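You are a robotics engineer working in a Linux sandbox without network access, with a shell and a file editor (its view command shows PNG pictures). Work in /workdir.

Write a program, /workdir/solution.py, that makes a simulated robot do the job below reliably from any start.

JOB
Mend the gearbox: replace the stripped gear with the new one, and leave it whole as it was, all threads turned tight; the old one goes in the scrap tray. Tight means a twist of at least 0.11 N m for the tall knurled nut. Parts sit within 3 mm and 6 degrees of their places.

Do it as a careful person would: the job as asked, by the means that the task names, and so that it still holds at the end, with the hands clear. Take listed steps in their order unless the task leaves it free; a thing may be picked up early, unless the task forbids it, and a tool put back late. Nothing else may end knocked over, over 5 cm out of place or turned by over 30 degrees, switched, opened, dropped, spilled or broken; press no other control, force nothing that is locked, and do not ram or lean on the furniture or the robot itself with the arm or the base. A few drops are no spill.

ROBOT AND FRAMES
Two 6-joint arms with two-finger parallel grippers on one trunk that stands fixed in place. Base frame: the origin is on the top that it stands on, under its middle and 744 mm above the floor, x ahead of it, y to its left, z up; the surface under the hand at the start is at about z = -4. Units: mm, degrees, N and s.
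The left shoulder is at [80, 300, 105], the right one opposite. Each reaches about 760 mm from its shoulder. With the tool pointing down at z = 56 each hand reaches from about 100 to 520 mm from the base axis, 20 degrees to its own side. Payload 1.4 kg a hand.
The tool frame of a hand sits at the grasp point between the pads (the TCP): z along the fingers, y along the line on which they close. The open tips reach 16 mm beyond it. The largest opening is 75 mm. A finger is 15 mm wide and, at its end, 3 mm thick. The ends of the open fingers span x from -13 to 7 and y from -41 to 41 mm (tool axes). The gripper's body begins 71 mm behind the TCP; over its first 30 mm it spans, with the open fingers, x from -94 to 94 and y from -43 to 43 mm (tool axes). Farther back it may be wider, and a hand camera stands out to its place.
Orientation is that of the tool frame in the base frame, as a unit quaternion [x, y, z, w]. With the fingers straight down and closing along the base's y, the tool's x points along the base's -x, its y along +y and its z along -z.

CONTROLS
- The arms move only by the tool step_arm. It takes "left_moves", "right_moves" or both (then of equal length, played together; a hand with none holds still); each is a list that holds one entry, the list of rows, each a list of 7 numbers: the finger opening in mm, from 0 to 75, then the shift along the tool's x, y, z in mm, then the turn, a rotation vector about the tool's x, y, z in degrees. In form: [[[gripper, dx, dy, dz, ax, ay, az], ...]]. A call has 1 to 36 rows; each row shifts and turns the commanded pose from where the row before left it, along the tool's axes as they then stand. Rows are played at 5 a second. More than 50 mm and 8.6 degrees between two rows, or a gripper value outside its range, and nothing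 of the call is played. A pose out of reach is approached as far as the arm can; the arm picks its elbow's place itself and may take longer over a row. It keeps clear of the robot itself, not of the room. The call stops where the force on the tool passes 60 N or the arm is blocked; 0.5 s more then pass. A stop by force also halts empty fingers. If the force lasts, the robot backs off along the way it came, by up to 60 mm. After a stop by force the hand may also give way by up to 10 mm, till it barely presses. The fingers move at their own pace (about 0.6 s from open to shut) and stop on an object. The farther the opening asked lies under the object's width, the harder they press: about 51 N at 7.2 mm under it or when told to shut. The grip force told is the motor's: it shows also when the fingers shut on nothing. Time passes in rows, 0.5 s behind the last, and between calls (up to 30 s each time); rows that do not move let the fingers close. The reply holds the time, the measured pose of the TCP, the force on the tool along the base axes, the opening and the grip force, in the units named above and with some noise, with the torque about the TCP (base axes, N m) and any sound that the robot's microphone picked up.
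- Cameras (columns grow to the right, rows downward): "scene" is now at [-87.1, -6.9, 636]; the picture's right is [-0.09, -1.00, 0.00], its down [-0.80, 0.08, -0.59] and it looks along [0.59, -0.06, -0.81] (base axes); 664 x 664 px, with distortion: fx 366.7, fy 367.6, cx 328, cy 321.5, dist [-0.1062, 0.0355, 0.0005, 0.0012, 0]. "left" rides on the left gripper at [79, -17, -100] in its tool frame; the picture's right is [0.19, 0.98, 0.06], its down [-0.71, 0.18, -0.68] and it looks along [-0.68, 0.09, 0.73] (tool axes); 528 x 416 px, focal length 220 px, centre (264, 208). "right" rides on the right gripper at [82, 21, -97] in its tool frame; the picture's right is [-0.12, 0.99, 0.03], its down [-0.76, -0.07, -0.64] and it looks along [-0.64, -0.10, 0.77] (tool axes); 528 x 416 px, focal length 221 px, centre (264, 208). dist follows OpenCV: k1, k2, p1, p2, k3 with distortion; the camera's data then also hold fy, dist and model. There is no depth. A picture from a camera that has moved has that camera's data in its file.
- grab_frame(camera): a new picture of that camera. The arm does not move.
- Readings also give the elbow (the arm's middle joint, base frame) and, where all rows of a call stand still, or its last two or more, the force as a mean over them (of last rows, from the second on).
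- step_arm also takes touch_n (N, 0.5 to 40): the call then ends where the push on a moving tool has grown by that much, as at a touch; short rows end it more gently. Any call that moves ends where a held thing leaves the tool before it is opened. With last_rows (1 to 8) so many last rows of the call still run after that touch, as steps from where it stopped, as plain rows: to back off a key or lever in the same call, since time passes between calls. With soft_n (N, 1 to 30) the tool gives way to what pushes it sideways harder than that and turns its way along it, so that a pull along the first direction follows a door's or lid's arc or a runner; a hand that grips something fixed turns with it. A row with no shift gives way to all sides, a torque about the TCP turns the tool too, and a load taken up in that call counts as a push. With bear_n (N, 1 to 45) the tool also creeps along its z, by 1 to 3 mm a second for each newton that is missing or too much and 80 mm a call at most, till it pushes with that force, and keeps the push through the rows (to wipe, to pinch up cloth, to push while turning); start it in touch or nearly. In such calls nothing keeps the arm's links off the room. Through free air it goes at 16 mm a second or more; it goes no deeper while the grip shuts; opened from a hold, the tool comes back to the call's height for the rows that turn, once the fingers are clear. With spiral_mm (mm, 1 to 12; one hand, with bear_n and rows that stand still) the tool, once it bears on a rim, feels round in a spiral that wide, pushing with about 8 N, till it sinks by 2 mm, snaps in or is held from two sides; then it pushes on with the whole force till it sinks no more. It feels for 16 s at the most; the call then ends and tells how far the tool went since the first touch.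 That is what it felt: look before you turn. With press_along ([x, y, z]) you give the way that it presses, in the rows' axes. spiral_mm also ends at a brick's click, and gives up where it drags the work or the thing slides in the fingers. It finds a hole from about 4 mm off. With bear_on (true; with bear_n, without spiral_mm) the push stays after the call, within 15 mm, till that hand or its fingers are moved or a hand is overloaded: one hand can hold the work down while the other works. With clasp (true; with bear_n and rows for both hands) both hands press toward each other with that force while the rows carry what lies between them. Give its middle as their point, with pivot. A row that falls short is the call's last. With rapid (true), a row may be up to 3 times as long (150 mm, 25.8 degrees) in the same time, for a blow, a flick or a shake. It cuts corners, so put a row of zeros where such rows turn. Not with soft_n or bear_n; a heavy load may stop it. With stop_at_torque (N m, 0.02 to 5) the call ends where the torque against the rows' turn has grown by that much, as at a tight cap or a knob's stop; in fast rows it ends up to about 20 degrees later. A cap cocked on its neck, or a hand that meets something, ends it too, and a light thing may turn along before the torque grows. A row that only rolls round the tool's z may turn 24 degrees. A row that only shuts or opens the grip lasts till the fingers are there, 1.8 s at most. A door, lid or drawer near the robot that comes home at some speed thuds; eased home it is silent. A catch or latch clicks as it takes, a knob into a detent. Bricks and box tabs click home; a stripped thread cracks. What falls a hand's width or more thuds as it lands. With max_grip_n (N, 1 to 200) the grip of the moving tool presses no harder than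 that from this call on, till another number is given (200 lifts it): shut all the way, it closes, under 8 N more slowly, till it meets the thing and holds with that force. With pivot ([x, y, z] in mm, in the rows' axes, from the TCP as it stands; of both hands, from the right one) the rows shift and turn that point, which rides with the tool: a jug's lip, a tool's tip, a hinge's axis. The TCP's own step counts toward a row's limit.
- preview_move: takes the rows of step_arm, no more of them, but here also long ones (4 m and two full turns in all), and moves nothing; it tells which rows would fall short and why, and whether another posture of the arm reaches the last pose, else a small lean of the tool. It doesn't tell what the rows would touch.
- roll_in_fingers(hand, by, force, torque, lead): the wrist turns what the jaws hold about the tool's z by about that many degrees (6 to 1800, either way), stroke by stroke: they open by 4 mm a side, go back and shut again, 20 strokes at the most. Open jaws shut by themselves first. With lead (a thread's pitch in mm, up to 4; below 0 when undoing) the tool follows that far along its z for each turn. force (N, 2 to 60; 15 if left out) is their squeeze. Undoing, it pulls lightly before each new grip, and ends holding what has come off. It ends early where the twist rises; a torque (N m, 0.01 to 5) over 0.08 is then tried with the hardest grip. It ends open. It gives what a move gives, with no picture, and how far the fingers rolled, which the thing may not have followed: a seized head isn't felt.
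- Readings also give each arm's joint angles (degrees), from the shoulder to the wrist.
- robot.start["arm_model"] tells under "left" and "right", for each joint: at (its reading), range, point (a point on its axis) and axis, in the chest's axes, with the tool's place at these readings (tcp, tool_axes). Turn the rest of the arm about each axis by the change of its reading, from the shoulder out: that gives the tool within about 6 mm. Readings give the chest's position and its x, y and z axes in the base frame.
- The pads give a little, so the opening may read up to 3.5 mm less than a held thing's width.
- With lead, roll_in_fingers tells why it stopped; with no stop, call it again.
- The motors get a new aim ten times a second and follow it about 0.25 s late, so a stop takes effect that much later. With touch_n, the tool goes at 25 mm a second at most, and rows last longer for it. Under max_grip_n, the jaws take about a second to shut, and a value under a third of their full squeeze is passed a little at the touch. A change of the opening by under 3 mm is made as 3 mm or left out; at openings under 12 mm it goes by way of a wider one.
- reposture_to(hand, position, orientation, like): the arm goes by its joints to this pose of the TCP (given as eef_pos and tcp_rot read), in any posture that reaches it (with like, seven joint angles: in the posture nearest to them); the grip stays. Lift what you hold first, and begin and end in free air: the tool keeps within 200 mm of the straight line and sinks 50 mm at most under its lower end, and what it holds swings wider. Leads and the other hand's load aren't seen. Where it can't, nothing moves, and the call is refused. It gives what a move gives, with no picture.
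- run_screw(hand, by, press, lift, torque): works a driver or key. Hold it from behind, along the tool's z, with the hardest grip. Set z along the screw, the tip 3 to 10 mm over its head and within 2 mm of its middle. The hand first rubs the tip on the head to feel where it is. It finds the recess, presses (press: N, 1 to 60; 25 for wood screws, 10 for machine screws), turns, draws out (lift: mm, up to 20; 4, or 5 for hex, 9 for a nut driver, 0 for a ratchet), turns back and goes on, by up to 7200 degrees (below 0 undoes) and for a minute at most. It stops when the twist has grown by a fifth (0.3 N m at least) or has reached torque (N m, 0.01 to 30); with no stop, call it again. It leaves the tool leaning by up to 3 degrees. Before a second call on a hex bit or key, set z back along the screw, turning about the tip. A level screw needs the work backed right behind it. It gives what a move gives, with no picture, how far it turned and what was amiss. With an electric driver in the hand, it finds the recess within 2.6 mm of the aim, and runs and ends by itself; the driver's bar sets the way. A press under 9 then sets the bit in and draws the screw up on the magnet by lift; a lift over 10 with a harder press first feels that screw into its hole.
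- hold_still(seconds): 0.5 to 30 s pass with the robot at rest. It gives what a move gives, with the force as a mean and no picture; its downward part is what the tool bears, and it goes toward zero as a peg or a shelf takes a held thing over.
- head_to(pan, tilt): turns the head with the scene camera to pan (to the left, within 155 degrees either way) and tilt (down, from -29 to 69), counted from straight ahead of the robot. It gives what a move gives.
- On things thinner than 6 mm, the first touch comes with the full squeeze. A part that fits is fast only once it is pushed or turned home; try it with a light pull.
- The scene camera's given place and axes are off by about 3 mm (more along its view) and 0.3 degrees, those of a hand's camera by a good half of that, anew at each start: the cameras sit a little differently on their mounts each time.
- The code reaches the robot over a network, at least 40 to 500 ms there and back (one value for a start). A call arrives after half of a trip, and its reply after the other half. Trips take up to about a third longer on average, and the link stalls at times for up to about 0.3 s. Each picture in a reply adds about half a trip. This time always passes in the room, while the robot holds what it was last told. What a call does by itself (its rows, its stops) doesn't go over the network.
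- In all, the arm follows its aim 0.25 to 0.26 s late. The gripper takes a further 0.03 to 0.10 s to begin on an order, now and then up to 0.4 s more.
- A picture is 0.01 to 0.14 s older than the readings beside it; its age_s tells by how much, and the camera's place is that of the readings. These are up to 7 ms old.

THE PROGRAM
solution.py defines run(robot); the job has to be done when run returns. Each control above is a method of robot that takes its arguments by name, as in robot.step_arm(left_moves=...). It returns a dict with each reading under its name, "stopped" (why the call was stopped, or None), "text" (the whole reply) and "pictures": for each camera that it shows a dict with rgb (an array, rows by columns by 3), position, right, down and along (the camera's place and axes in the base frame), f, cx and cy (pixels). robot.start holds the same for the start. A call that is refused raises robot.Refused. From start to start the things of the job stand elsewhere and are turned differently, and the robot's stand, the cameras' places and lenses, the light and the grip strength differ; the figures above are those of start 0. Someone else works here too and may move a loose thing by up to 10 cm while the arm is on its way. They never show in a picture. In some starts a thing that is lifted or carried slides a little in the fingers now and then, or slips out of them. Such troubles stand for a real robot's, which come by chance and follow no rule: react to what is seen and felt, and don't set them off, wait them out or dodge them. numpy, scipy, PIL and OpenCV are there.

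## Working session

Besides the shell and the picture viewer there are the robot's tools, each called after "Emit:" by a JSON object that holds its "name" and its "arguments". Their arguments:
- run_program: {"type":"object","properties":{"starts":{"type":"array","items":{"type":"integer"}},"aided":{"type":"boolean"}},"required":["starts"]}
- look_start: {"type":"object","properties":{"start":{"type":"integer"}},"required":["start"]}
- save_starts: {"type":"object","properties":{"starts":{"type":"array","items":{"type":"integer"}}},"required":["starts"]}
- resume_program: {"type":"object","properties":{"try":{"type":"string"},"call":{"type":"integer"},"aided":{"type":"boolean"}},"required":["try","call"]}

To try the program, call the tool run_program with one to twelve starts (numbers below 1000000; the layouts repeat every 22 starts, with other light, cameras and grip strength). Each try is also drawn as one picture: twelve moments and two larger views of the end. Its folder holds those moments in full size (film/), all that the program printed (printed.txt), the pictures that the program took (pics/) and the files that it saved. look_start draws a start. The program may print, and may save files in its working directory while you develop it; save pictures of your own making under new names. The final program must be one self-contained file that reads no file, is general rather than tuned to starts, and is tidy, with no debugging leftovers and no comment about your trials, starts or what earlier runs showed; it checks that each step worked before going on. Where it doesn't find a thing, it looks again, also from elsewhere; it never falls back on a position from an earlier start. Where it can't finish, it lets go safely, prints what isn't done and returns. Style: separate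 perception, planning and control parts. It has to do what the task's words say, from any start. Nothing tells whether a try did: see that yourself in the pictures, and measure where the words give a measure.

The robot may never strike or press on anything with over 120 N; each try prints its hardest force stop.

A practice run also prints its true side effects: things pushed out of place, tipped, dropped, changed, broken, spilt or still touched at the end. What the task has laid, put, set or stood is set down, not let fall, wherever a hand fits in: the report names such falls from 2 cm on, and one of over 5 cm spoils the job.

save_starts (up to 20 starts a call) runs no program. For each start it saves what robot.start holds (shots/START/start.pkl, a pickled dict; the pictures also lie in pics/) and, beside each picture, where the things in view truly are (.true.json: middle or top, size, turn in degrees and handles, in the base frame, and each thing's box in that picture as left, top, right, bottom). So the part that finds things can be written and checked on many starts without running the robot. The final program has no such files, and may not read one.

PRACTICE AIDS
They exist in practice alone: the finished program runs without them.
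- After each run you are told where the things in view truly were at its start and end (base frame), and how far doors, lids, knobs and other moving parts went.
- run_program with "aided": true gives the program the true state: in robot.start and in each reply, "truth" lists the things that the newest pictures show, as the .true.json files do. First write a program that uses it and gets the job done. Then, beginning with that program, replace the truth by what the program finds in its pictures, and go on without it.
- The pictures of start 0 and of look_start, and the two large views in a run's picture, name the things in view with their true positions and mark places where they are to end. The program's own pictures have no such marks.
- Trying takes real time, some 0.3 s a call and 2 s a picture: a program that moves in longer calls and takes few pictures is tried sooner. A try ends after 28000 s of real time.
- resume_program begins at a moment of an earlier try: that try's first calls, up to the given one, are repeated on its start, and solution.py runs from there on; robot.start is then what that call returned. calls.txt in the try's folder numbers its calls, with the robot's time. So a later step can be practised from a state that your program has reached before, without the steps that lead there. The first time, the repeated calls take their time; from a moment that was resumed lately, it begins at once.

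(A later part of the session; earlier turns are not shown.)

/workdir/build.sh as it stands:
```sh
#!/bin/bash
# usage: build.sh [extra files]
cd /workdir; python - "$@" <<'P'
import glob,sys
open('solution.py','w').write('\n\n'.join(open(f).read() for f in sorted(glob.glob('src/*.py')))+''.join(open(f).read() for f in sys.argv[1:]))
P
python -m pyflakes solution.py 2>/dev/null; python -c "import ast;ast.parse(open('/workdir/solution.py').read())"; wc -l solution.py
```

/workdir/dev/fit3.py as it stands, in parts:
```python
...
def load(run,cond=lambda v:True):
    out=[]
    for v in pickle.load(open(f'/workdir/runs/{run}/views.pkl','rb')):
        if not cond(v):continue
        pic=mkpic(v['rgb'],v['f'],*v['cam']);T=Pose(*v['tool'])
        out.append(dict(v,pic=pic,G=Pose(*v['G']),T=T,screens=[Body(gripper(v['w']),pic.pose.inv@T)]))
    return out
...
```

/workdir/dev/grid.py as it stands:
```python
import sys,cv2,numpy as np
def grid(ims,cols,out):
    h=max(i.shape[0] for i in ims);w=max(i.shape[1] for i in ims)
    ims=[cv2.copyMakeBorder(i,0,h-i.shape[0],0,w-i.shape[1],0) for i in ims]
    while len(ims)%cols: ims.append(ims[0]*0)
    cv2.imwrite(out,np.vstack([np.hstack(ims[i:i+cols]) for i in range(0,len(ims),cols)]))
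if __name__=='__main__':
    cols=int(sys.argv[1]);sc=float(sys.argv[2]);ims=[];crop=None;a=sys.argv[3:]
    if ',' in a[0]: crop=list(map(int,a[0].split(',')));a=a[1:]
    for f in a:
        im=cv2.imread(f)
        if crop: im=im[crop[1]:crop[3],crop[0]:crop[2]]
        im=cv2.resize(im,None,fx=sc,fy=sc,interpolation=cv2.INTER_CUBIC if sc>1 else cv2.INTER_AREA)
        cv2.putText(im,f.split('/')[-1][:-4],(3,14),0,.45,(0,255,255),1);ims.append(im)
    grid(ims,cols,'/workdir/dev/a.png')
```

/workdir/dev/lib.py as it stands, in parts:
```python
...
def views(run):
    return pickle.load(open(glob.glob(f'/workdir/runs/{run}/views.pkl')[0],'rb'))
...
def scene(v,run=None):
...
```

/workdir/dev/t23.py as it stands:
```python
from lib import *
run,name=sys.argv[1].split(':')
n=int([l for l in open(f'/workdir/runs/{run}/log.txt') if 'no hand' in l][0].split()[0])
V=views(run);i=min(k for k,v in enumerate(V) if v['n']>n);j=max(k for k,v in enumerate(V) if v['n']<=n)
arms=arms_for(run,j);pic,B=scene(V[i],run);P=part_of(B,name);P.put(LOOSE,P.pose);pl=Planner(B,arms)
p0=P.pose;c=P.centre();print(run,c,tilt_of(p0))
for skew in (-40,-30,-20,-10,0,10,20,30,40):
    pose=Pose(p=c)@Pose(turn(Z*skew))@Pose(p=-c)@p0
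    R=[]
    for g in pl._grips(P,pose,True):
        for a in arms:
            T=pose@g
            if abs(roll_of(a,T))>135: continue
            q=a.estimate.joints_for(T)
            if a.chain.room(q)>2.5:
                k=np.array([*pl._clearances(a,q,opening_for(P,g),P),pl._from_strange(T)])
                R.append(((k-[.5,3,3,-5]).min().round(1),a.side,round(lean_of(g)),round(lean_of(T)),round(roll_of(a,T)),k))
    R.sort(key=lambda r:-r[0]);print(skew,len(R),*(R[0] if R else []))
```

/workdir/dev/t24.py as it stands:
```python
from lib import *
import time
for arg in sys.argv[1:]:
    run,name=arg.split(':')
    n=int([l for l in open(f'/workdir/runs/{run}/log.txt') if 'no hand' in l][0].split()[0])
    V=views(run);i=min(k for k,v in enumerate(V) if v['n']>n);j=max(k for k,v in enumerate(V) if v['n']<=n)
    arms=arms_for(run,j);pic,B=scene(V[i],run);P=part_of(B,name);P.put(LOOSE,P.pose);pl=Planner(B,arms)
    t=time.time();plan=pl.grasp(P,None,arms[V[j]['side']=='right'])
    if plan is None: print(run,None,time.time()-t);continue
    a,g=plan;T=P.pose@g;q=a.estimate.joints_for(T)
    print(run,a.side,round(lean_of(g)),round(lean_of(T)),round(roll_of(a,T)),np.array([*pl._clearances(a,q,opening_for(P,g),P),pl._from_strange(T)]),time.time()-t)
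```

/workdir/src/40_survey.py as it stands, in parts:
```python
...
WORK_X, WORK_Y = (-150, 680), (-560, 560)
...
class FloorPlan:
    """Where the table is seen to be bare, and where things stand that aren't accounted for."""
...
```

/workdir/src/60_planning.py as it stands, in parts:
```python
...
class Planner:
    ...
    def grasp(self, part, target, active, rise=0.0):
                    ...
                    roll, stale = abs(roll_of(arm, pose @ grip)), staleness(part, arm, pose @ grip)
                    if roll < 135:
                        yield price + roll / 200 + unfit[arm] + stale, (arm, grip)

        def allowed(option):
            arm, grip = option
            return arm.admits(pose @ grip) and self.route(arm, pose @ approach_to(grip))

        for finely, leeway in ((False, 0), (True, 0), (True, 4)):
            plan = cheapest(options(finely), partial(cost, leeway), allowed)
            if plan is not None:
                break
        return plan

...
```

Emit:
{"name": "resume_program", "arguments": {"try": "032_start117", "call": 220, "aided": true}}

```text
start 117: the program crashed; ended at 396 s after 0 calls; force stops 0; side effects: none; picture: runs/033_start117/film.png
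truly, at the start (base frame, mm): new gear middle [367.0, 88.0, 5.0], turned 80.0 degrees; gearbox lid middle [269.0, 116.0, 76.0], turned -91.0 degrees; tall knurled nut middle [270.0, 163.0, 79.0], turned -91.0 degrees; tall knurled nut middle [267.0, 68.0, 79.0], turned -91.0 degrees; scrap top [369.0, -94.0, -3.0], turned -91.0 degrees; scrap tray middle [369.0, -94.0, 6.0], turned -91.0 degrees; gearbox leaflet middle [557.0, 73.0, 127.0], turned -98.0 degrees
truly, at the end (base frame, mm): new gear middle [367.0, 88.0, 5.0], turned 80.0 degrees; gearbox lid middle [268.0, 115.0, 76.0], turned -91.0 degrees; tall knurled nut middle [450.0, 181.0, 1.0], turned 128.0 degrees; tall knurled nut middle [259.0, -3.0, 7.0], turned 24.0 degrees; scrap top [369.0, -94.0, -3.0], turned -91.0 degrees; scrap tray middle [369.0, -94.0, 6.0], turned -91.0 degrees; gearbox leaflet middle [557.0, 73.0, 127.0], turned -98.0 degrees
Traceback (most recent call last):
  File "solution.py", line 2367, in run
    try:_run(robot)
        ~~~~^^^^^^^
  File "solution.py", line 2277, in run
    link = Link(robot)
  File "solution.py", line 1613, in __init__
    self.arms = [Arm(self, side, robot.start) for side in ("left", "right")]
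                 ~~~^^^^^^^^^^^^^^^^^^^^^^^^^
  File "solution.py", line 1645, in __init__
    self.estimate.given_mount = self.read.inv @ Picture(start["pictures"][side]).pose
                                                        ~~~~~~~~~~~~~~~~~^^^^^^
KeyError: 'left'
```

```bash
cd /workdir && cat > dev/resume.py <<'E'


_run_debug=run
def run(robot):
    for s in ('left','right'):
        robot.start.setdefault('pictures',{})[s]=robot.grab_frame(camera=s)['pictures'][s]
    _run_debug(robot)
E
./build.sh dev/debug.py dev/resume.py
```

```text
2377 solution.py
```

Emit:
{"name": "resume_program", "arguments": {"try": "032_start117", "call": 220, "aided": true}}

```text
start 117: the program ran to its end; ended at 919 s after 313 calls; force stops 0; side effects: none; picture: runs/034_start117/film.png
truly, at the start (base frame, mm): new gear middle [367.0, 88.0, 5.0], turned 80.0 degrees; gearbox lid middle [269.0, 116.0, 76.0], turned -91.0 degrees; tall knurled nut middle [270.0, 163.0, 79.0], turned -91.0 degrees; tall knurled nut middle [267.0, 68.0, 79.0], turned -91.0 degrees; scrap top [369.0, -94.0, -3.0], turned -91.0 degrees; scrap tray middle [369.0, -94.0, 6.0], turned -91.0 degrees; gearbox leaflet middle [557.0, 73.0, 127.0], turned -98.0 degrees
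truly, at the end (base frame, mm): new gear middle [367.0, 88.0, 5.0], turned 80.0 degrees; gearbox lid middle [268.0, 115.0, 76.0], turned -91.0 degrees; tall knurled nut middle [450.0, 181.0, 1.0], turned 128.0 degrees; tall knurled nut middle [259.0, -3.0, 7.0], turned 24.0 degrees; scrap top [369.0, -94.0, -3.0], turned -91.0 degrees; scrap tray middle [369.0, -94.0, 6.0], turned -91.0 degrees; gearbox leaflet middle [557.0, 73.0, 127.0], turned -98.0 degrees
Trouble: the fingers didn't close on the outer nut.
Trouble: the fingers didn't close on the inner nut.
Trouble: no hand gets at the inner nut.
Trouble: no hand gets at the inner nut.
Trouble: no hand gets at the inner nut.
Trouble: no hand gets at the inner nut.
Trouble: no hand gets at the inner nut.
Trouble: no hand gets at the inner nut.
Trouble: no hand gets at the inner nut.
Not done: take off the inner nut, take off the lid, scrap the stripped gear, fit the new gear, fit the lid, screw on the inner nut, screw on the outer nut.
```

```bash
cd /workdir/dev && grep "_measure inner\|grasp" ../runs/034_start117/log.txt | cut -c1-150; python t24.py "034_start117:inner nut"; python t23.py "034_start117:inner nut" | sed -n 5,8p; ls ../runs/034_start117/pics | grep scene | head; cat debug.py | head -90
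```

```text
 112  552s    _measure inner nut lost [-47.4   0.   84.8] tilt 0 | true-est [106.5  -3.5 -70.8] tilt 0 cpu 1.8
 136  581s    _measure inner nut lost [-47.4   0.   84.8] tilt 0 | true-est [106.5  -3.5 -70.8] tilt 0 cpu 2.0
 166  626s    _measure inner nut loose [-69.7 178.1   7.5] tilt 90 | true-est [-58.5   6.2   0.5] tilt 90 cpu 3.5
 166  626s     grasp None cpu 6.3
 189  671s    _measure inner nut loose [-69.9 178.1   7.3] tilt 90 | true-est [-58.3   6.2   0.7] tilt 90 cpu 3.1
 189  671s     grasp None cpu 6.6
 212  717s    _measure inner nut loose [-70.3 177.9   7.3] tilt 90 | true-est [-58.    6.3   0.7] tilt 90 cpu 3.2
 212  717s     grasp None cpu 6.7
 238  766s    _measure inner nut loose [-70.5 177.8   7.4] tilt 90 | true-est [-57.7   6.5   0.6] tilt 90 cpu 3.6
 238  766s     grasp None cpu 6.7
 261  812s    _measure inner nut loose [-70.1 178.1   7.4] tilt 90 | true-est [-58.2   6.2   0.6] tilt 90 cpu 3.2
 261  812s     grasp None cpu 6.7
 284  858s    _measure inner nut loose [-70.1 178.2   7.3] tilt 90 | true-est [-58.1   6.1   0.7] tilt 90 cpu 3.2
 284  858s     grasp None cpu 6.7
 310  908s    _measure inner nut loose [-70.4 178.    7.3] tilt 90 | true-est [-57.9   6.3   0.7] tilt 90 cpu 3.7
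 310  908s     grasp None cpu 6.7
267_scene.json
267_scene.png
268_scene.json
268_scene.png
313_scene.json
313_scene.png
353_scene.json
353_scene.png
354_scene.json
354_scene.png


# ---------------- debugging layer ----------------
import pickle,time,builtins,traceback
_f=open('log.txt','w');_t0=time.time()
np.set_printoptions(precision=1,suppress=True,linewidth=200)
class D: n=0;truth=None;views=[];bench=None;clock=0;tag='';depth=0;G=None;F=None;link=None;hist=[]
def log(*a): builtins.print('%4d %4.0fs'%(D.n,D.clock),' '*D.depth,*a,file=_f,flush=True)
def print(*a): builtins.print(*a);log('!!',*a)
_call=Link.call
def call(self,name,**k):
    if D.link is None:
        D.link=self;t=self.robot.start.get('truth')
        if t:
            g=lambda n:[x for x in t if x['name']==n]
            l=g('gearbox lid')[0];c=np.mean([x['centre'] for x in [l]+g('tall knurled nut')],0);c[2]=g('scrap tray')[0]['foot_top_z'][0]
            D.G=upright(c,l['yaw']);log('true scale',l['size'][0]/118)
    r=_call(self,name,**k);D.n+=1;D.clock=r.get('clock',D.clock)
    if r.get('truth'):D.truth=r['truth']
    D.hist.append((D.n,D.tag,[(a.joints,a.target,a.width,a.torque) for a in self.arms]))
    if name=='step_arm':
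        for l in r['text'].splitlines():
            if not l.startswith(('left_','right_','clock','chest','head','left joints','right joints')):log('  >',l[:200])
    return r
Link.call=call
def tell(part):
    b=part.bench;h={Nut:NUT_HEIGHT/2,Lid:LID_TOP/2}.get(type(part),GEAR_HEIGHT/2)
    c=b.gearbox.inv(part.pose(Z*h*b.scale));s=f'{part.name} {part.state} {c} tilt {tilt_of(part.pose):.0f}'
    if D.G is not None:
        key={'outer nut':'nut','inner nut':'nut'}.get(part.name,part.name)
        T=[x for x in D.truth or [] if key in x['name'] and 'centre' in x]
        if T:
            x=min(T,key=lambda x:np.linalg.norm(D.G.inv(x['centre'])-c));s+=f" | true-est {D.G.inv(x['centre'])-c} tilt {x.get('tilt')}"
    return s
def wrap_(cls,name,after=None):
    f=getattr(cls,name)
    def g(self,*a,**k):
        parts=[x for x in a if isinstance(x,Part)];t=time.process_time()
        if not after: log(name,*[p.name for p in parts])
        old=D.tag;D.tag=name+' '+' '.join(p.name for p in parts);D.depth+=1
        try: r=f(self,*a,**k)
        finally: D.depth-=1;D.tag=old
        if after: log(name,after(self,r,*a),'cpu %.1f'%(time.process_time()-t) if time.process_time()-t>1 else '')
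        return r
    setattr(cls,name,g)
for n in('take_off','scrap','fit','tighten','park','recover'):wrap_(Mechanic,n)
for n in('take','_stand','unscrew','_let_go'):wrap_(Mechanic,n,lambda s,r,p,*a:tell(p)+f' w {s.arm.width}')
for n in('find','_measure','check_hold'):wrap_(Scout,n,lambda s,r,p,*a:tell(p)+(f' place {p.place.p}' if p.state==HELD else ''))
wrap_(Scout,'confirm',lambda s,r,p,*a:f'{p.name} moved {p.pose.change_to(r)}')
wrap_(Scout,'look_round',lambda s,r,p,*a:f'{p} {len(r)}')
wrap_(Arm,'lower',lambda s,r,*a:'%.1f'%r)
wrap_(Planner,'grasp',lambda s,r,p,*a:r and f'{r[0].side} lean {lean_of(r[1]):.0f} world {lean_of(p.pose@r[1]):.0f} roll {roll_of(r[0],p.pose@r[1]):.0f} at {p.pose.p}')
wrap_(Planner,'parking',lambda s,r,arm,p,g,*a:r and f'{r.p} tilt {tilt_of(r):.0f} roll {roll_of(arm,r@g):.0f}')
wrap_(Planner,'stance',lambda s,r,*a:r and f'{r[0].side} {len(r[1])} lean {lean_of(r[1][0]):.0f}')
_look=Scout.look
def look(self):
    a=self.arm;q0=a.joints;st0=a.estimate.state.copy();f0=a.fixes;pic=_look(self);T0=a.estimate.true_tool(a.joints,st0);drift=a.chain.forward(q0)[0].change_to(a.chain.forward(a.joints)[0])[:3];b=D.bench=self.bench;P=lambda p:(p.R,p.p)
    log('look',len(D.views),a.side,'fix' if a.fixes>f0 else 'NOFIX',T0.change_to(a.tool),'s %.3f'%b.scale,'drift',drift)
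    pic.index=len(D.views)
    D.views.append(dict(rgb=cv2.imencode('.png',pic.rgb)[1],f=pic.focal[0],cam=P(pic.pose),hands=[(P(h.tool),h.width) for h in self.link.arms],side=a.side,G=P(b.gearbox),s=b.scale,n=D.n,truth=D.truth,tag=D.tag,
       parts=[(p.state,P(p.pose)) for p in b.parts],tray=(P(b.tray.pose),b.tray.shapes[0].hull[:8].max(0)[:2]*2),sight=[],q=a.joints,state=a.estimate.state.copy(),fix=a.fixes>f0,hist=len(D.hist),mount=P(a.estimate.given_mount)))
    return pic
Scout.look=look
_si=Sighting.__init__
def si(self,picture,part,guess,doubt,tries=450):
    _si(self,picture,part,guess,doubt,tries)
    if not D.tag.startswith(('find','_measure')):
        log('  sight',part.name,len(self.outline),'%.2f'%self.agreement,self.good,guess.change_to(self.pose))
        D.views[picture.index]['sight'].append((part.name,(guess.R,guess.p),doubt,(self.pose.R,self.pose.p)))
Sighting.__init__=si
_run=run
def run(robot):
    try:_run(robot)
    except Exception: log(traceback.format_exc());raise
    finally:
        log('real %.0f cpu %.0f'%(time.time()-_t0,time.process_time()));pickle.dump(D.views,open('views.pkl','wb'));pickle.dump(D.hist,open('hist.pkl','wb'))Traceback (most recent call last):
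  File "/workdir/dev/t24.py", line 7, in <module>
    arms=arms_for(run,j);pic,B=scene(V[i],run);P=part_of(B,name);P.put(LOOSE,P.pose);pl=Planner(B,arms)
                               ~~~~~^^^^^^^^^^
  File "/workdir/dev/lib.py", line 32, in scene
    j=json.load(open(f'/workdir/runs/{run}/pics/000_scene.json'));j['rgb']=cv2.imread(f'/workdir/runs/{run}/pics/000_scene.png')[...,::-1]
                ~~~~^^^^^^^^^^^^^^^^^^^^^^^^^^^^^^^^^^^^^^^^^^^^
FileNotFoundError: [Errno 2] No such file or directory: '/workdir/runs/034_start117/pics/000_scene.json'
Traceback (most recent call last):
  File "/workdir/dev/t23.py", line 5, in <module>
    arms=arms_for(run,j);pic,B=scene(V[i],run);P=part_of(B,name);P.put(LOOSE,P.pose);pl=Planner(B,arms)
                               ~~~~~^^^^^^^^^^
  File "/workdir/dev/lib.py", line 32, in scene
    j=json.load(open(f'/workdir/runs/{run}/pics/000_scene.json'));j['rgb']=cv2.imread(f'/workdir/runs/{run}/pics/000_scene.png')[...,::-1]
                ~~~~^^^^^^^^^^^^^^^^^^^^^^^^^^^^^^^^^^^^^^^^^^^^
FileNotFoundError: [Errno 2] No such file or directory: '/workdir/runs/034_start117/pics/000_scene.json'
```

```bash
cd /workdir/dev && ls ../runs/032_start117/pics | grep scene.png | head -3; ls ../runs/034_start117/pics | head -8; sed -n 1,12p ../runs/034_start117/calls.txt; sed -n 219,232p ../runs/034_start117/calls.txt
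```

```text
000_scene.png
005_scene.png
006_scene.png
262_left.json
262_left.png
263_right.json
263_right.png
267_scene.json
267_scene.png
268_scene.json
268_scene.png
1 1.8 s hold_still
2 5.2 s step_arm
3 8.5 s step_arm
4 8.8 s grab_frame
5 12.5 s grab_frame
6 13.2 s preview_move
7 13.6 s preview_move
8 14.0 s preview_move
9 17.9 s step_arm
10 18.3 s grab_frame
11 20.7 s step_arm
12 21.0 s grab_frame
219 392.2 s step_arm
220 395.7 s step_arm
221 396.0 s grab_frame
222 396.6 s grab_frame
223 398.7 s hold_still
224 400.2 s step_arm
225 401.4 s step_arm
226 401.7 s grab_frame
227 405.1 s grab_frame
228 405.9 s preview_move
229 406.2 s preview_move
230 406.6 s preview_move
231 410.6 s step_arm
232 411.0 s grab_frame
```

```bash
cd /workdir/dev && python - <<'E'
s=open('lib.py').read()
s=s.replace("""j=json.load(open(f'/workdir/runs/{run}/pics/000_scene.json'));j['rgb']=cv2.imread(f'/workdir/runs/{run}/pics/000_scene.png')[...,::-1]""",
"""f=[x for x in sorted(glob.glob(f'/workdir/runs/{run}/pics/*_scene.png')) if '/000_' not in x][0];j=json.load(open(f[:-3]+'json'));j['rgb']=cv2.imread(f)[...,::-1]""")
open('lib.py','w').write(s)
E
python t24.py "032_start117:inner nut" "034_start117:inner nut"; python t23.py "034_start117:inner nut" | sed -n 5,8p
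cat > t25.py <<'E'
from lib import *
ims=[]
for run in sys.argv[1:]:
    V=views(run);pic,B=scene(V[5],run);fp=B.floor_plan
    im=fp._colours[...,::-1].astype(np.uint8).copy()
    im=cv2.resize(im,None,fx=2,fy=2,interpolation=cv2.INTER_NEAREST)
    m=cv2.resize((fp._from_strange<0).astype(np.uint8),None,fx=2,fy=2,interpolation=cv2.INTER_NEAREST)
    cv2.drawContours(im,cv2.findContours(m,cv2.RETR_LIST,cv2.CHAIN_APPROX_NONE)[0],-1,(0,0,255),1)
    cv2.circle(im,(int((185-WORK_Y[0])/1.5),int((445-WORK_X[0])/1.5)),4,(0,255,0),1)
    ims.append(im[::-1,::-1].copy())
grid(ims,len(ims),'a.png')
E
python t25.py 034_start117
```

```text
032_start117 left 116 27 -124 [  5.31  -0.04  40.   -10.82] 7.201152801513672
034_start117 None 6.850263595581055
-10 203 -10.7 left 120 32 45 [  1.7   -7.67  40.   -13.42]
0 299 -7.7 left 120 31 -124 [  3.01  -4.13  40.   -12.73]
10 403 -7.0 left 123 35 66 [  1.51  -3.13  40.   -12.  ]
20 472 -5.6 left 111 24 -103 [ 1.94 -2.62 40.   -8.49]
```

View /workdir/dev/a.png

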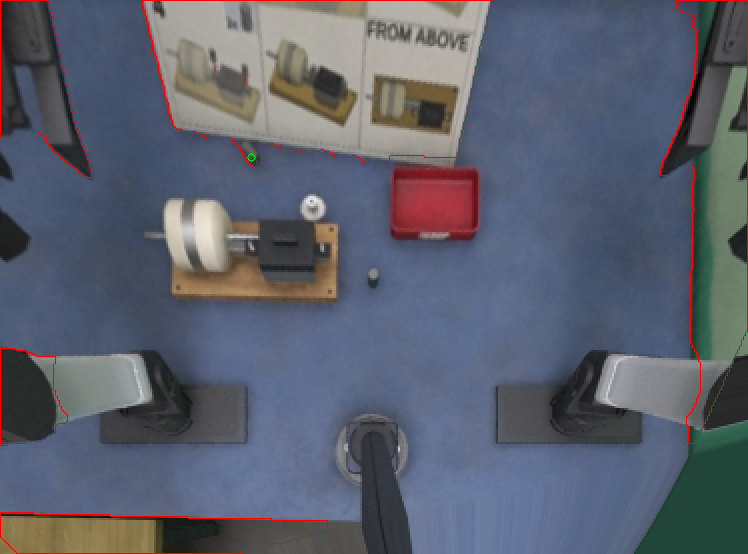

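```bash
cd /workdir && cat >> dev/resume.py <<'E'
_fpi=FloorPlan.__init__
def fpi(self,*a):
    _fpi(self,*a);strange=ndimage.binary_opening(self._from_strange<0,np.ones((13,13)))
    self._from_strange=self.STEP*(ndimage.distance_transform_edt(~strange)-ndimage.distance_transform_edt(strange))
FloorPlan.__init__=fpi
E
./build.sh dev/debug.py dev/resume.py
```

```text
2382 solution.py
```

Emit:
{"name": "resume_program", "arguments": {"try": "032_start117", "call": 220, "aided": true}}

```text
start 117: the program ran to its end; ended at 1569 s after 805 calls; force stops 0; side effects: none; picture: runs/035_start117/film.png
truly, at the start (base frame, mm): new gear middle [367.0, 88.0, 5.0], turned 80.0 degrees; gearbox lid middle [269.0, 116.0, 76.0], turned -91.0 degrees; tall knurled nut middle [270.0, 163.0, 79.0], turned -91.0 degrees; tall knurled nut middle [267.0, 68.0, 79.0], turned -91.0 degrees; scrap top [369.0, -94.0, -3.0], turned -91.0 degrees; scrap tray middle [369.0, -94.0, 6.0], turned -91.0 degrees; gearbox leaflet middle [557.0, 73.0, 127.0], turned -98.0 degrees
truly, at the end (base frame, mm): gearbox lid middle [269.0, 117.0, 76.0], turned -92.0 degrees; tall knurled nut middle [270.0, 163.0, 79.0], turned 85.0 degrees; tall knurled nut middle [267.0, 68.0, 79.0], turned 133.0 degrees; stripped gear middle [371.0, -92.0, 8.0], turned -171.0 degrees; scrap top [369.0, -94.0, -3.0], turned -91.0 degrees; scrap tray middle [369.0, -94.0, 6.0], turned -91.0 degrees; gearbox leaflet middle [557.0, 73.0, 127.0], turned -98.0 degrees
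Trouble: the fingers didn't close on the outer nut.
Trouble: the fingers didn't close on the inner nut.
Trouble: no hand gets at the inner nut.
Trouble: no hand gets at the inner nut.
The inner nut is tight, at 0.28 N m.
The outer nut is tight, at 0.26 N m.
The gearbox is mended.
```

```bash
cd /workdir/dev && grep -v "look\|sight" ../runs/035_start117/log.txt | sed -n 18,100p | cut -c1-170
```

```text
  77  510s  take_off inner nut
 114  562s    _measure inner nut lost [-47.5  -0.   84.9] tilt 0 | true-est [106.6  -3.5 -70.9] tilt 0 cpu 1.8
 147  610s    _measure inner nut loose [-69.9 178.8   7.6] tilt 90 | true-est [-58.3   5.5   0.4] tilt 90 cpu 3.2
 147  610s   find inner nut loose [-69.9 178.8   7.6] tilt 90 | true-est [-58.3   5.5   0.4] tilt 90 cpu 25.5
 147  610s   find inner nut loose [-69.9 178.8   7.6] tilt 90 | true-est [-58.3   5.5   0.4] tilt 90 
 147  610s   park inner nut
 147  610s     find inner nut loose [-69.9 178.8   7.6] tilt 90 | true-est [-58.3   5.5   0.4] tilt 90 
 147  610s     grasp None cpu 6.5
 147  610s  !! Trouble: no hand gets at the inner nut.
 147  610s  recover
 149  620s  take_off inner nut
 176  658s    _measure inner nut loose [-70.7 178.3   7.2] tilt 89 | true-est [-57.6   6.    0.8] tilt 90 cpu 2.9
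 176  658s   find inner nut loose [-70.7 178.3   7.2] tilt 89 | true-est [-57.6   6.    0.8] tilt 90 cpu 7.6
 176  658s   find inner nut loose [-70.7 178.3   7.2] tilt 89 | true-est [-57.6   6.    0.8] tilt 90 
 176  658s   park inner nut
 176  658s     find inner nut loose [-70.7 178.3   7.2] tilt 89 | true-est [-57.6   6.    0.8] tilt 90 
 176  658s     grasp None cpu 6.7
 176  658s  !! Trouble: no hand gets at the inner nut.
 176  658s  recover
 178  669s  take_off inner nut
 205  706s    _measure inner nut loose [-70.8 178.3   7.4] tilt 89 | true-est [-57.4   6.    0.6] tilt 90 cpu 3.2
 205  706s   find inner nut loose [-70.8 178.3   7.4] tilt 89 | true-est [-57.4   6.    0.6] tilt 90 cpu 8.0
 205  706s   find inner nut loose [-70.8 178.3   7.4] tilt 89 | true-est [-57.4   6.    0.6] tilt 90 
 205  706s   park inner nut
 205  706s     find inner nut loose [-70.8 178.3   7.4] tilt 89 | true-est [-57.4   6.    0.6] tilt 90 
 206  706s     grasp left lean 113 world 25 roll -124 at [434.  176.3   2.2] cpu 6.8
 208  718s     confirm inner nut moved [ 0.3 -1.   0.   0.  -0.  -0.4] 
 216  731s    take inner nut held [-68.9 178.5  18.6] tilt 89 | true-est [-58.4   5.8   0.4] tilt 90 w 14.8 cpu 7.0
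 218  731s    parking [183.7 -67.3   2.8] tilt 90 roll -77 
 220  739s    check_hold inner nut held [179.2 -63.9  24.9] tilt 90 | true-est [-59.2   3.5  -5.9] tilt 90 place [-9.5 -0.   7.1] 
 227  748s     lower 5.4 
 228  749s     lower 5.0 
 231  754s     _let_go inner nut lost [178.8 -64.5  13.7] tilt 90 | true-est [-63.7   1.   -5.7] tilt 90 w 28.8 
 231  754s    _stand inner nut lost [178.8 -64.5  13.7] tilt 90 | true-est [-63.7   1.   -5.7] tilt 90 w 28.8 
 258  792s    _measure inner nut loose [176.  -66.8   9. ] tilt 89 | true-est [-60.8   3.3  -1. ] tilt 90 cpu 1.4
 258  792s   find inner nut loose [176.  -66.8   9. ] tilt 89 | true-est [-60.8   3.3  -1. ] tilt 90 cpu 5.6
 258  792s   park inner nut
 258  792s     find inner nut loose [176.  -66.8   9. ] tilt 89 | true-est [-60.8   3.3  -1. ] tilt 90 
 260  792s     grasp left lean 59 world 30 roll -79 at [183.2 -64.4   3.9] 
 262  797s     confirm inner nut moved [ 0.5  2.7  0.1 -0.   0.  -0.6] 
 269  808s    take inner nut held [172.9 -66.9  19.6] tilt 89 | true-est [-58.8   3.4  -1.6] tilt 90 w 14.2 
 271  808s    parking [108.5 -59.8  -3. ] tilt 15 roll 85 cpu 1.1
 273  815s    check_hold inner nut held [ 181.2 -155.6   25.7] tilt 20 | true-est [-58.6   5.3   0.3] tilt 17 place [-19.3   0.   23.1] 
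 278  822s     lower 3.9 
 281  827s     _let_go inner nut lost [ 181.3 -155.4   19. ] tilt 15 | true-est [-58.7   8.   -5. ] tilt 0 w 29.2 
 281  827s    _stand inner nut lost [ 181.3 -155.4   19. ] tilt 15 | true-est [-58.7   8.   -5. ] tilt 0 w 29.2 
 308  870s    _measure inner nut loose [ 182.8 -151.5   13.7] tilt 0 | true-est [-60.2   4.1   0.3] tilt 0 cpu 1.7
 308  870s   find inner nut loose [ 182.8 -151.5   13.7] tilt 0 | true-est [-60.2   4.1   0.3] tilt 0 cpu 5.6
 308  870s  take_off lid
 308  870s   find lid seated [ 0.   0.  82.4] tilt 0 | true-est [-59.1   3.5   0.6] tilt 0 
 308  870s   find lid seated [ 0.   0.  82.4] tilt 0 | true-est [-59.1   3.5   0.6] tilt 0 
 308  870s   park lid
 308  870s     find lid seated [ 0.   0.  82.4] tilt 0 | true-est [-59.1   3.5   0.6] tilt 0 
 309  870s     grasp left lean 0 world 0 roll -49 at [264.8 117.5  63.3] 
 317  886s    take lid held [  0.6   0.6 107.9] tilt 0 | true-est [-57.7   4.    1.1] tilt 0 w 11.0 
 320  886s    parking [135.  45.  -5.] tilt 0 roll 13 
 322  891s    check_hold lid held [  76.4 -129.4   29.8] tilt 0 | true-est [-59.2   4.2  -0.8] tilt 0 place [-0.1  0.  35. ] 
 328  900s     lower 1.5 
 331  904s     _let_go lid loose [  75.5 -128.4   15.9] tilt 0 | true-est [-60.4   5.2  -0.9] tilt 0 w 25.0 
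 332  904s     confirm lid moved [ 0.   0.4 -0.1  0.1  0.1  0.2] 
 332  904s    _stand lid loose [  75.2 -128.4   15.9] tilt 0 | true-est [-60.    5.2  -0.9] tilt 0 w 25.0 
 332  904s   find lid loose [  75.2 -128.4   15.9] tilt 0 | true-est [-60.    5.2  -0.9] tilt 0 
 332  904s  scrap stripped gear
 332  904s    find stripped gear seated [-10.9  -3.   69.5] tilt 0 | true-est [-60.1   4.2  -0.5] tilt 0 
 339  904s    grasp left lean 8 world 8 roll -31 at [262.  128.5  52.6] 
 350  926s   take stripped gear held [-10.2  -2.5  98.5] tilt 0 | true-est [-59.8   3.8  -0.5] tilt 0 w 14.5 cpu 1.4
 353  930s   check_hold stripped gear held [206.5 102.5  58.2] tilt 3 | true-est [-61.3   5.5   0.8] tilt 3 place [-2.2  0.  26.3] 
 360  941s    lower -1.1 
 363  946s    _let_go stripped gear loose [207.1 104.9  17.9] tilt 1 | true-est [-61.    5.1  -2.9] tilt 0 w 28.5 
 364  946s    confirm stripped gear moved [ 1.3  1.3 -0.  -0.   0.  -0. ] 
 364  946s   _stand stripped gear loose [205.8 106.3  17.9] tilt 0 | true-est [-59.7   3.8  -2.9] tilt 0 w 28.5 
 364  946s  fit new gear
 364  946s   find new gear loose [25.5 98.6 12.3] tilt 0 | true-est [-59.3   4.4  -0.3] tilt 0 
 364  946s    find new gear loose [25.5 98.6 12.3] tilt 0 | true-est [-59.3   4.4  -0.3] tilt 0 
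 367  946s    grasp left lean 0 world 0 roll 24 at [362.8  90.1  -4.5] 
 369  953s    confirm new gear moved [ 0.   0.   0.1 -0.  -0.  -0. ] 
 379  967s   take new gear held [23.9 97.  24.3] tilt 0 | true-est [-58.7   4.9  -1.3] tilt 0 w 14.5 
 382  971s   check_hold new gear held [-10.9  -4.   97.5] tilt 0 | true-est [-59.1   4.3  -0.5] tilt 0 place [ 0.4  0.  26.5] 
 394  986s   lower 1.0 
 397  991s   _let_go new gear loose [-10.9  -3.3  70.7] tilt 0 | true-est [-59.1   4.6  -1.7] tilt 0 w 27.5 
 398  991s   confirm new gear moved [-0.9  0.3  2.   0.  -0.8  0. ] 
 398  991s  fit lid
 398  991s   find lid loose [  75.2 -128.4   15.9] tilt 0 | true-est [-60.    5.2  -0.9] tilt 0 
```

```bash
cd /workdir && sed -i 's/(True, 0), (True, 4))/(True, 0), (True, 5))/' src/60_planning.py && cp -r src bak/src36 && ./build.sh dev/debug.py
```

```text
2370 solution.py
```

Emit:
{"name": "run_program", "arguments": {"starts": [125,126,127,128,129,130,131,132,133,134,135,136], "aided": true}}

```text
start 125: the program ran to its end; ended at 860 s after 641 calls; force stops 0; side effects: none; picture: runs/036_start125/film.png
truly, at the start (base frame, mm): new gear middle [167.0, -6.0, 8.0], turned -28.0 degrees; gearbox lid middle [232.0, 113.0, 80.0], turned -85.0 degrees; tall knurled nut middle [228.0, 161.0, 82.0], turned -85.0 degrees; tall knurled nut middle [237.0, 66.0, 82.0], turned -85.0 degrees; scrap top [305.0, -20.0, 0.0], turned -82.0 degrees; gearbox leaflet middle [507.0, 102.0, 125.0], turned -93.0 degrees; scrap tray middle [305.0, -20.0, 9.0], turned -82.0 degrees
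truly, at the end (base frame, mm): gearbox lid middle [232.0, 114.0, 79.0], turned -85.0 degrees; tall knurled nut middle [228.0, 161.0, 82.0], turned -155.0 degrees; tall knurled nut middle [237.0, 66.0, 82.0], turned -162.0 degrees; stripped gear middle [312.0, -20.0, 12.0], turned -133.0 degrees; scrap top [305.0, -20.0, 0.0], turned -82.0 degrees; gearbox leaflet middle [507.0, 102.0, 125.0], turned -93.0 degrees; scrap tray middle [305.0, -20.0, 9.0], turned -82.0 degrees
The inner nut is tight, at 0.31 N m.
The outer nut is tight, at 0.26 N m.
The gearbox is mended.

start 126: the program ran to its end; ended at 950 s after 642 calls; force stops 0; side effects: none; picture: runs/036_start126/film.png
truly, at the start (base frame, mm): new gear middle [180.0, 75.0, 6.0], turned -126.0 degrees; gearbox lid middle [267.0, 126.0, 78.0], turned -85.0 degrees; tall knurled nut middle [262.0, 174.0, 81.0], turned 38.0 degrees; tall knurled nut middle [271.0, 79.0, 81.0], turned -85.0 degrees; scrap top [272.0, -48.0, -2.0], turned -98.0 degrees; gearbox leaflet middle [537.0, 199.0, 118.0], turned -93.0 degrees; scrap tray middle [272.0, -48.0, 8.0], turned -98.0 degrees
truly, at the end (base frame, mm): gearbox lid middle [267.0, 126.0, 78.0], turned -85.0 degrees; tall knurled nut middle [262.0, 174.0, 81.0], turned -175.0 degrees; tall knurled nut middle [271.0, 79.0, 81.0], turned -87.0 degrees; stripped gear middle [272.0, -47.0, 10.0], turned -100.0 degrees; scrap top [272.0, -48.0, -2.0], turned -98.0 degrees; gearbox leaflet middle [537.0, 199.0, 118.0], turned -93.0 degrees; scrap tray middle [272.0, -48.0, 8.0], turned -98.0 degrees
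The inner nut is tight, at 0.63 N m.
The outer nut is tight, at 0.45 N m.
The gearbox is mended.

start 127: the program ran to its end; ended at 923 s after 635 calls; force stops 0; side effects: none; picture: runs/036_start127/film.png
truly, at the start (base frame, mm): new gear middle [172.0, -29.0, 4.0], turned 65.0 degrees; gearbox lid middle [304.0, 128.0, 73.0], turned -84.0 degrees; tall knurled nut middle [299.0, 175.0, 76.0], turned -84.0 degrees; tall knurled nut middle [309.0, 82.0, 76.0], turned -84.0 degrees; scrap top [387.0, -30.0, -4.0], turned 65.0 degrees; gearbox leaflet middle [602.0, 166.0, 126.0], turned -91.0 degrees; scrap tray middle [387.0, -30.0, 6.0], turned 65.0 degrees
truly, at the end (base frame, mm): gearbox lid middle [304.0, 129.0, 73.0], turned -84.0 degrees; tall knurled nut middle [299.0, 175.0, 76.0], turned 21.0 degrees; tall knurled nut middle [309.0, 82.0, 76.0], turned -162.0 degrees; stripped gear middle [388.0, -26.0, 7.0], turned -135.0 degrees; scrap top [387.0, -30.0, -4.0], turned 65.0 degrees; scrap tray middle [387.0, -30.0, 6.0], turned 65.0 degrees; gearbox leaflet middle [602.0, 166.0, 126.0], turned -91.0 degrees
The inner nut is tight, at 0.39 N m.
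The outer nut is tight, at 0.36 N m.
The gearbox is mended.

start 128: the program ran to its end; ended at 956 s after 676 calls; force stops 0; side effects: none; picture: runs/036_start128/film.png
truly, at the start (base frame, mm): new gear middle [187.0, 34.0, 9.0], turned -142.0 degrees; gearbox lid middle [300.0, 90.0, 76.0], turned -93.0 degrees; tall knurled nut middle [302.0, 135.0, 81.0], turned 176.0 degrees; tall knurled nut middle [297.0, 45.0, 81.0], turned -135.0 degrees; scrap top [286.0, -58.0, 2.0], turned -94.0 degrees; scrap tray middle [286.0, -58.0, 12.0], turned -94.0 degrees; gearbox leaflet middle [545.0, 36.0, 133.0], turned -108.0 degrees
truly, at the end (base frame, mm): gearbox lid middle [299.0, 90.0, 76.0], turned -93.0 degrees; tall knurled nut middle [302.0, 135.0, 79.0], turned 154.0 degrees; tall knurled nut middle [297.0, 45.0, 79.0], turned 5.0 degrees; stripped gear middle [286.0, -62.0, 13.0], turned -134.0 degrees; scrap top [286.0, -58.0, 2.0], turned -94.0 degrees; scrap tray middle [286.0, -58.0, 12.0], turned -94.0 degrees; gearbox leaflet middle [545.0, 36.0, 133.0], turned -108.0 degrees
The inner nut is tight, at 0.55 N m.
Trouble: the outer nut isn't where it should be.
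The outer nut is tight, at 0.44 N m.
The gearbox is mended.

start 129: the program ran to its end; ended at 883 s after 662 calls; force stops 0; side effects: none; picture: runs/036_start129/film.png
truly, at the start (base frame, mm): new gear middle [265.0, 194.0, 4.0], turned 51.0 degrees; gearbox lid middle [251.0, 45.0, 73.0], turned -129.0 degrees; tall knurled nut middle [280.0, 81.0, 77.0], turned -40.0 degrees; tall knurled nut middle [222.0, 10.0, 77.0], turned 72.0 degrees; scrap top [108.0, -126.0, -3.0], turned 82.0 degrees; scrap tray middle [108.0, -126.0, 7.0], turned 82.0 degrees; gearbox leaflet middle [491.0, -81.0, 128.0], turned -138.0 degrees
truly, at the end (base frame, mm): gearbox lid middle [251.0, 45.0, 73.0], turned -129.0 degrees; tall knurled nut middle [280.0, 81.0, 76.0], turned -153.0 degrees; tall knurled nut middle [222.0, 10.0, 76.0], turned 73.0 degrees; stripped gear middle [111.0, -126.0, 8.0], turned -77.0 degrees; scrap top [108.0, -126.0, -3.0], turned 82.0 degrees; scrap tray middle [108.0, -126.0, 7.0], turned 82.0 degrees; gearbox leaflet middle [491.0, -81.0, 128.0], turned -138.0 degrees
Trouble: the lid isn't where it should be.
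The inner nut is tight, at 0.65 N m.
The outer nut is tight, at 0.55 N m.
The gearbox is mended.

start 130: the program ran to its end; ended at 870 s after 692 calls; force stops 0; side effects: none; picture: runs/036_start130/film.png
truly, at the start (base frame, mm): new gear middle [414.0, 143.0, 7.0], turned -37.0 degrees; gearbox lid middle [314.0, 29.0, 78.0], turned -84.0 degrees; tall knurled nut middle [309.0, 76.0, 81.0], turned -84.0 degrees; tall knurled nut middle [319.0, -18.0, 81.0], turned -84.0 degrees; scrap top [434.0, -152.0, -1.0], turned -70.0 degrees; scrap tray middle [434.0, -152.0, 8.0], turned -70.0 degrees; gearbox leaflet middle [619.0, 103.0, 127.0], turned -79.0 degrees
truly, at the end (base frame, mm): gearbox lid middle [314.0, 28.0, 78.0], turned -84.0 degrees; tall knurled nut middle [309.0, 76.0, 81.0], turned -124.0 degrees; tall knurled nut middle [319.0, -18.0, 81.0], turned 158.0 degrees; stripped gear middle [434.0, -154.0, 11.0], turned 1.0 degrees; scrap top [434.0, -152.0, -1.0], turned -70.0 degrees; scrap tray middle [434.0, -152.0, 8.0], turned -70.0 degrees
The inner nut is tight, at 0.47 N m.
The outer nut is tight, at 0.61 N m.
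The gearbox is mended.

start 131: the program ran to its end; ended at 1089 s after 687 calls; force stops 0; side effects: none; picture: runs/036_start131/film.png
truly, at the start (base frame, mm): new gear middle [230.0, -135.0, 2.0], turned -112.0 degrees; gearbox lid middle [280.0, 121.0, 69.0], turned -91.0 degrees; tall knurled nut middle [281.0, 166.0, 73.0], turned 14.0 degrees; tall knurled nut middle [280.0, 76.0, 73.0], turned 127.0 degrees; scrap top [318.0, -15.0, -6.0], turned 102.0 degrees; gearbox leaflet middle [523.0, 52.0, 117.0], turned -84.0 degrees; scrap tray middle [318.0, -15.0, 4.0], turned 102.0 degrees
truly, at the end (base frame, mm): gearbox lid middle [280.0, 121.0, 69.0], turned -90.0 degrees; tall knurled nut middle [281.0, 166.0, 72.0], turned -18.0 degrees; tall knurled nut middle [280.0, 76.0, 72.0], turned -178.0 degrees; stripped gear middle [319.0, -15.0, 6.0], turned -128.0 degrees; scrap top [318.0, -15.0, -6.0], turned 102.0 degrees; scrap tray middle [318.0, -15.0, 4.0], turned 102.0 degrees; gearbox leaflet middle [523.0, 52.0, 117.0], turned -84.0 degrees
The inner nut is tight, at 0.29 N m.
Trouble: the outer nut isn't where it should be.
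The outer nut is tight, at 0.27 N m.
The gearbox is mended.

start 132: the program ran to its end; ended at 794 s after 621 calls; force stops 0; side effects: none; picture: runs/036_start132/film.png
truly, at the start (base frame, mm): new gear middle [262.0, -15.0, 7.0], turned 78.0 degrees; gearbox lid middle [326.0, 124.0, 75.0], turned -96.0 degrees; tall knurled nut middle [332.0, 169.0, 78.0], turned -96.0 degrees; tall knurled nut middle [321.0, 79.0, 78.0], turned -96.0 degrees; scrap top [388.0, -29.0, 0.0], turned 103.0 degrees; scrap tray middle [388.0, -29.0, 9.0], turned 103.0 degrees; gearbox leaflet middle [614.0, 94.0, 124.0], turned -86.0 degrees
truly, at the end (base frame, mm): gearbox lid middle [327.0, 123.0, 75.0], turned -97.0 degrees; tall knurled nut middle [332.0, 169.0, 78.0], turned 63.0 degrees; tall knurled nut middle [321.0, 79.0, 78.0], turned -148.0 degrees; stripped gear middle [389.0, -31.0, 11.0], turned 173.0 degrees; scrap top [388.0, -29.0, 0.0], turned 103.0 degrees; scrap tray middle [388.0, -29.0, 9.0], turned 103.0 degrees
The inner nut is tight, at 0.33 N m.
The outer nut is tight, at 0.26 N m.
The gearbox is mended.

start 133: the program ran to its end; ended at 807 s after 694 calls; force stops 0; side effects: none; picture: runs/036_start133/film.png
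truly, at the start (base frame, mm): new gear middle [214.0, -42.0, 9.0], turned 79.0 degrees; gearbox lid middle [325.0, 55.0, 80.0], turned -91.0 degrees; tall knurled nut middle [326.0, 102.0, 84.0], turned 52.0 degrees; tall knurled nut middle [324.0, 7.0, 84.0], turned 138.0 degrees; scrap top [380.0, -131.0, 1.0], turned -148.0 degrees; scrap tray middle [380.0, -131.0, 10.0], turned -148.0 degrees; gearbox leaflet middle [586.0, 149.0, 123.0], turned -93.0 degrees
truly, at the end (base frame, mm): gearbox lid middle [325.0, 54.0, 80.0], turned -91.0 degrees; tall knurled nut middle [326.0, 102.0, 83.0], turned -129.0 degrees; tall knurled nut middle [324.0, 7.0, 83.0], turned 80.0 degrees; stripped gear middle [381.0, -131.0, 13.0], turned 132.0 degrees; scrap top [380.0, -131.0, 1.0], turned -148.0 degrees; scrap tray middle [380.0, -131.0, 10.0], turned -148.0 degrees; gearbox leaflet middle [586.0, 149.0, 123.0], turned -93.0 degrees
The inner nut is tight, at 0.38 N m.
The outer nut is tight, at 0.52 N m.
The gearbox is mended.

start 134: the program ran to its end; ended at 1068 s after 805 calls; force stops 0; side effects: none; picture: runs/036_start134/film.png
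truly, at the start (base frame, mm): new gear middle [136.0, -21.0, 2.0], turned -174.0 degrees; gearbox lid middle [228.0, 48.0, 72.0], turned -85.0 degrees; tall knurled nut middle [225.0, 94.0, 75.0], turned -85.0 degrees; tall knurled nut middle [232.0, 1.0, 75.0], turned -85.0 degrees; scrap top [335.0, -157.0, -5.0], turned -85.0 degrees; scrap tray middle [335.0, -157.0, 4.0], turned -85.0 degrees; gearbox leaflet middle [513.0, 88.0, 130.0], turned -92.0 degrees
truly, at the end (base frame, mm): gearbox lid middle [229.0, 47.0, 72.0], turned -85.0 degrees; tall knurled nut middle [225.0, 94.0, 75.0], turned -144.0 degrees; tall knurled nut middle [232.0, 1.0, 75.0], turned -155.0 degrees; stripped gear middle [337.0, -155.0, 6.0], turned -137.0 degrees; scrap top [334.0, -157.0, -5.0], turned -85.0 degrees; scrap tray middle [334.0, -157.0, 4.0], turned -85.0 degrees; gearbox leaflet middle [513.0, 88.0, 130.0], turned -92.0 degrees
The inner nut is tight, at 0.26 N m.
The outer nut is tight, at 0.23 N m.
The gearbox is mended.

start 135: the program ran to its end; ended at 971 s after 787 calls; force stops 0; side effects: none; picture: runs/036_start135/film.png
truly, at the start (base frame, mm): new gear middle [88.0, -98.0, 4.0], turned -69.0 degrees; gearbox lid middle [301.0, 47.0, 74.0], turned -83.0 degrees; tall knurled nut middle [295.0, 93.0, 76.0], turned -83.0 degrees; tall knurled nut middle [306.0, 1.0, 76.0], turned -83.0 degrees; scrap top [388.0, -82.0, -4.0], turned -11.0 degrees; gearbox leaflet middle [526.0, 232.0, 125.0], turned -87.0 degrees; scrap tray middle [388.0, -82.0, 6.0], turned -11.0 degrees
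truly, at the end (base frame, mm): gearbox lid middle [302.0, 46.0, 74.0], turned -83.0 degrees; tall knurled nut middle [295.0, 93.0, 76.0], turned -127.0 degrees; tall knurled nut middle [306.0, 1.0, 76.0], turned 87.0 degrees; stripped gear middle [388.0, -81.0, 8.0], turned 161.0 degrees; scrap top [388.0, -82.0, -4.0], turned -11.0 degrees; gearbox leaflet middle [526.0, 232.0, 125.0], turned -87.0 degrees; scrap tray middle [388.0, -82.0, 6.0], turned -11.0 degrees
Trouble: the inner nut isn't where it should be.
The inner nut is tight, at 0.46 N m.
The outer nut is tight, at 0.39 N m.
The gearbox is mended.

start 136: the program ran to its end; ended at 1042 s after 754 calls; force stops 0; side effects: none; picture: runs/036_start136/film.png
truly, at the start (base frame, mm): new gear middle [217.0, 112.0, 6.0], turned 177.0 degrees; gearbox lid middle [289.0, 142.0, 78.0], turned -87.0 degrees; tall knurled nut middle [287.0, 189.0, 82.0], turned 153.0 degrees; tall knurled nut middle [292.0, 94.0, 82.0], turned 94.0 degrees; scrap top [369.0, 4.0, -2.0], turned -163.0 degrees; gearbox leaflet middle [589.0, 135.0, 125.0], turned -88.0 degrees; scrap tray middle [369.0, 4.0, 8.0], turned -163.0 degrees
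truly, at the end (base frame, mm): gearbox lid middle [289.0, 141.0, 77.0], turned -88.0 degrees; tall knurled nut middle [287.0, 189.0, 80.0], turned -70.0 degrees; tall knurled nut middle [292.0, 94.0, 80.0], turned -141.0 degrees; stripped gear middle [370.0, 4.0, 10.0], turned -104.0 degrees; scrap top [369.0, 4.0, -2.0], turned -163.0 degrees; scrap tray middle [369.0, 4.0, 8.0], turned -163.0 degrees; gearbox leaflet middle [589.0, 135.0, 125.0], turned -88.0 degrees
The inner nut is tight, at 0.30 N m.
Trouble: the outer nut isn't where it should be.
The outer nut is tight, at 0.26 N m.
The gearbox is mended.
```

```bash
cd /workdir/runs && for s in 128 129 131 135 136; do echo == $s; grep -v " look " 036_start$s/log.txt | grep -B5 -A7 "Trouble" | grep "Trouble\|find\|_measure\|grasp\|_let_go" | cut -c1-140; done; grep -h "lower" 036*/log.txt | wc -l
```

```text
== 128
 477  685s  !! Trouble: the outer nut isn't where it should be.
 499  716s    _measure outer nut loose [-83.  -75.   12.2] tilt 0 | true-est [-0.3  0.9  0.8] tilt 0 cpu 1.2
 499  716s   find outer nut loose [-83.  -75.   12.2] tilt 0 | true-est [-0.3  0.9  0.8] tilt 0 cpu 6.7
 499  716s    find outer nut loose [-83.  -75.   12.2] tilt 0 | true-est [-0.3  0.9  0.8] tilt 0 
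== 129
 284  387s  !! Trouble: the lid isn't where it should be.
 306  425s    _measure lid loose [  61.6 -173.4   13.6] tilt 0 | true-est [0.8 0.  0.4] tilt 0 cpu 1.2
 306  425s   find lid loose [  61.6 -173.4   13.6] tilt 0 | true-est [0.8 0.  0.4] tilt 0 cpu 8.7
 306  425s    find lid loose [  61.6 -173.4   13.6] tilt 0 | true-est [0.8 0.  0.4] tilt 0 
== 131
 490  789s  !! Trouble: the outer nut isn't where it should be.
 512  824s    _measure outer nut loose [  84.  -109.2   12.9] tilt 0 | true-est [-0.1  1.3  0.1] tilt 0 cpu 1.0
 512  824s   find outer nut loose [  84.  -109.2   12.9] tilt 0 | true-est [-0.1  1.3  0.1] tilt 0 cpu 5.4
 512  824s    find outer nut loose [  84.  -109.2   12.9] tilt 0 | true-est [-0.1  1.3  0.1] tilt 0 
== 135
 403  515s  !! Trouble: the inner nut isn't where it should be.
 431  547s    _measure inner nut loose [ 159.3 -139.1    7.2] tilt 90 | true-est [-2.   1.2  0.8] tilt 90 cpu 1.4
 431  547s   find inner nut loose [ 159.3 -139.1    7.2] tilt 90 | true-est [-2.   1.2  0.8] tilt 90 cpu 5.8
 431  547s    find inner nut loose [ 159.3 -139.1    7.2] tilt 90 | true-est [-2.   1.2  0.8] tilt 90 
== 136
 535  756s  !! Trouble: the outer nut isn't where it should be.
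 557  786s    _measure outer nut loose [ 80.2 -51.7  13.3] tilt 0 | true-est [-0.2 -0.9  0.7] tilt 0 cpu 1.2
 557  786s   find outer nut loose [ 80.2 -51.7  13.3] tilt 0 | true-est [-0.2 -0.9  0.7] tilt 0 cpu 6.4
 557  786s    find outer nut loose [ 80.2 -51.7  13.3] tilt 0 | true-est [-0.2 -0.9  0.7] tilt 0 
107
```

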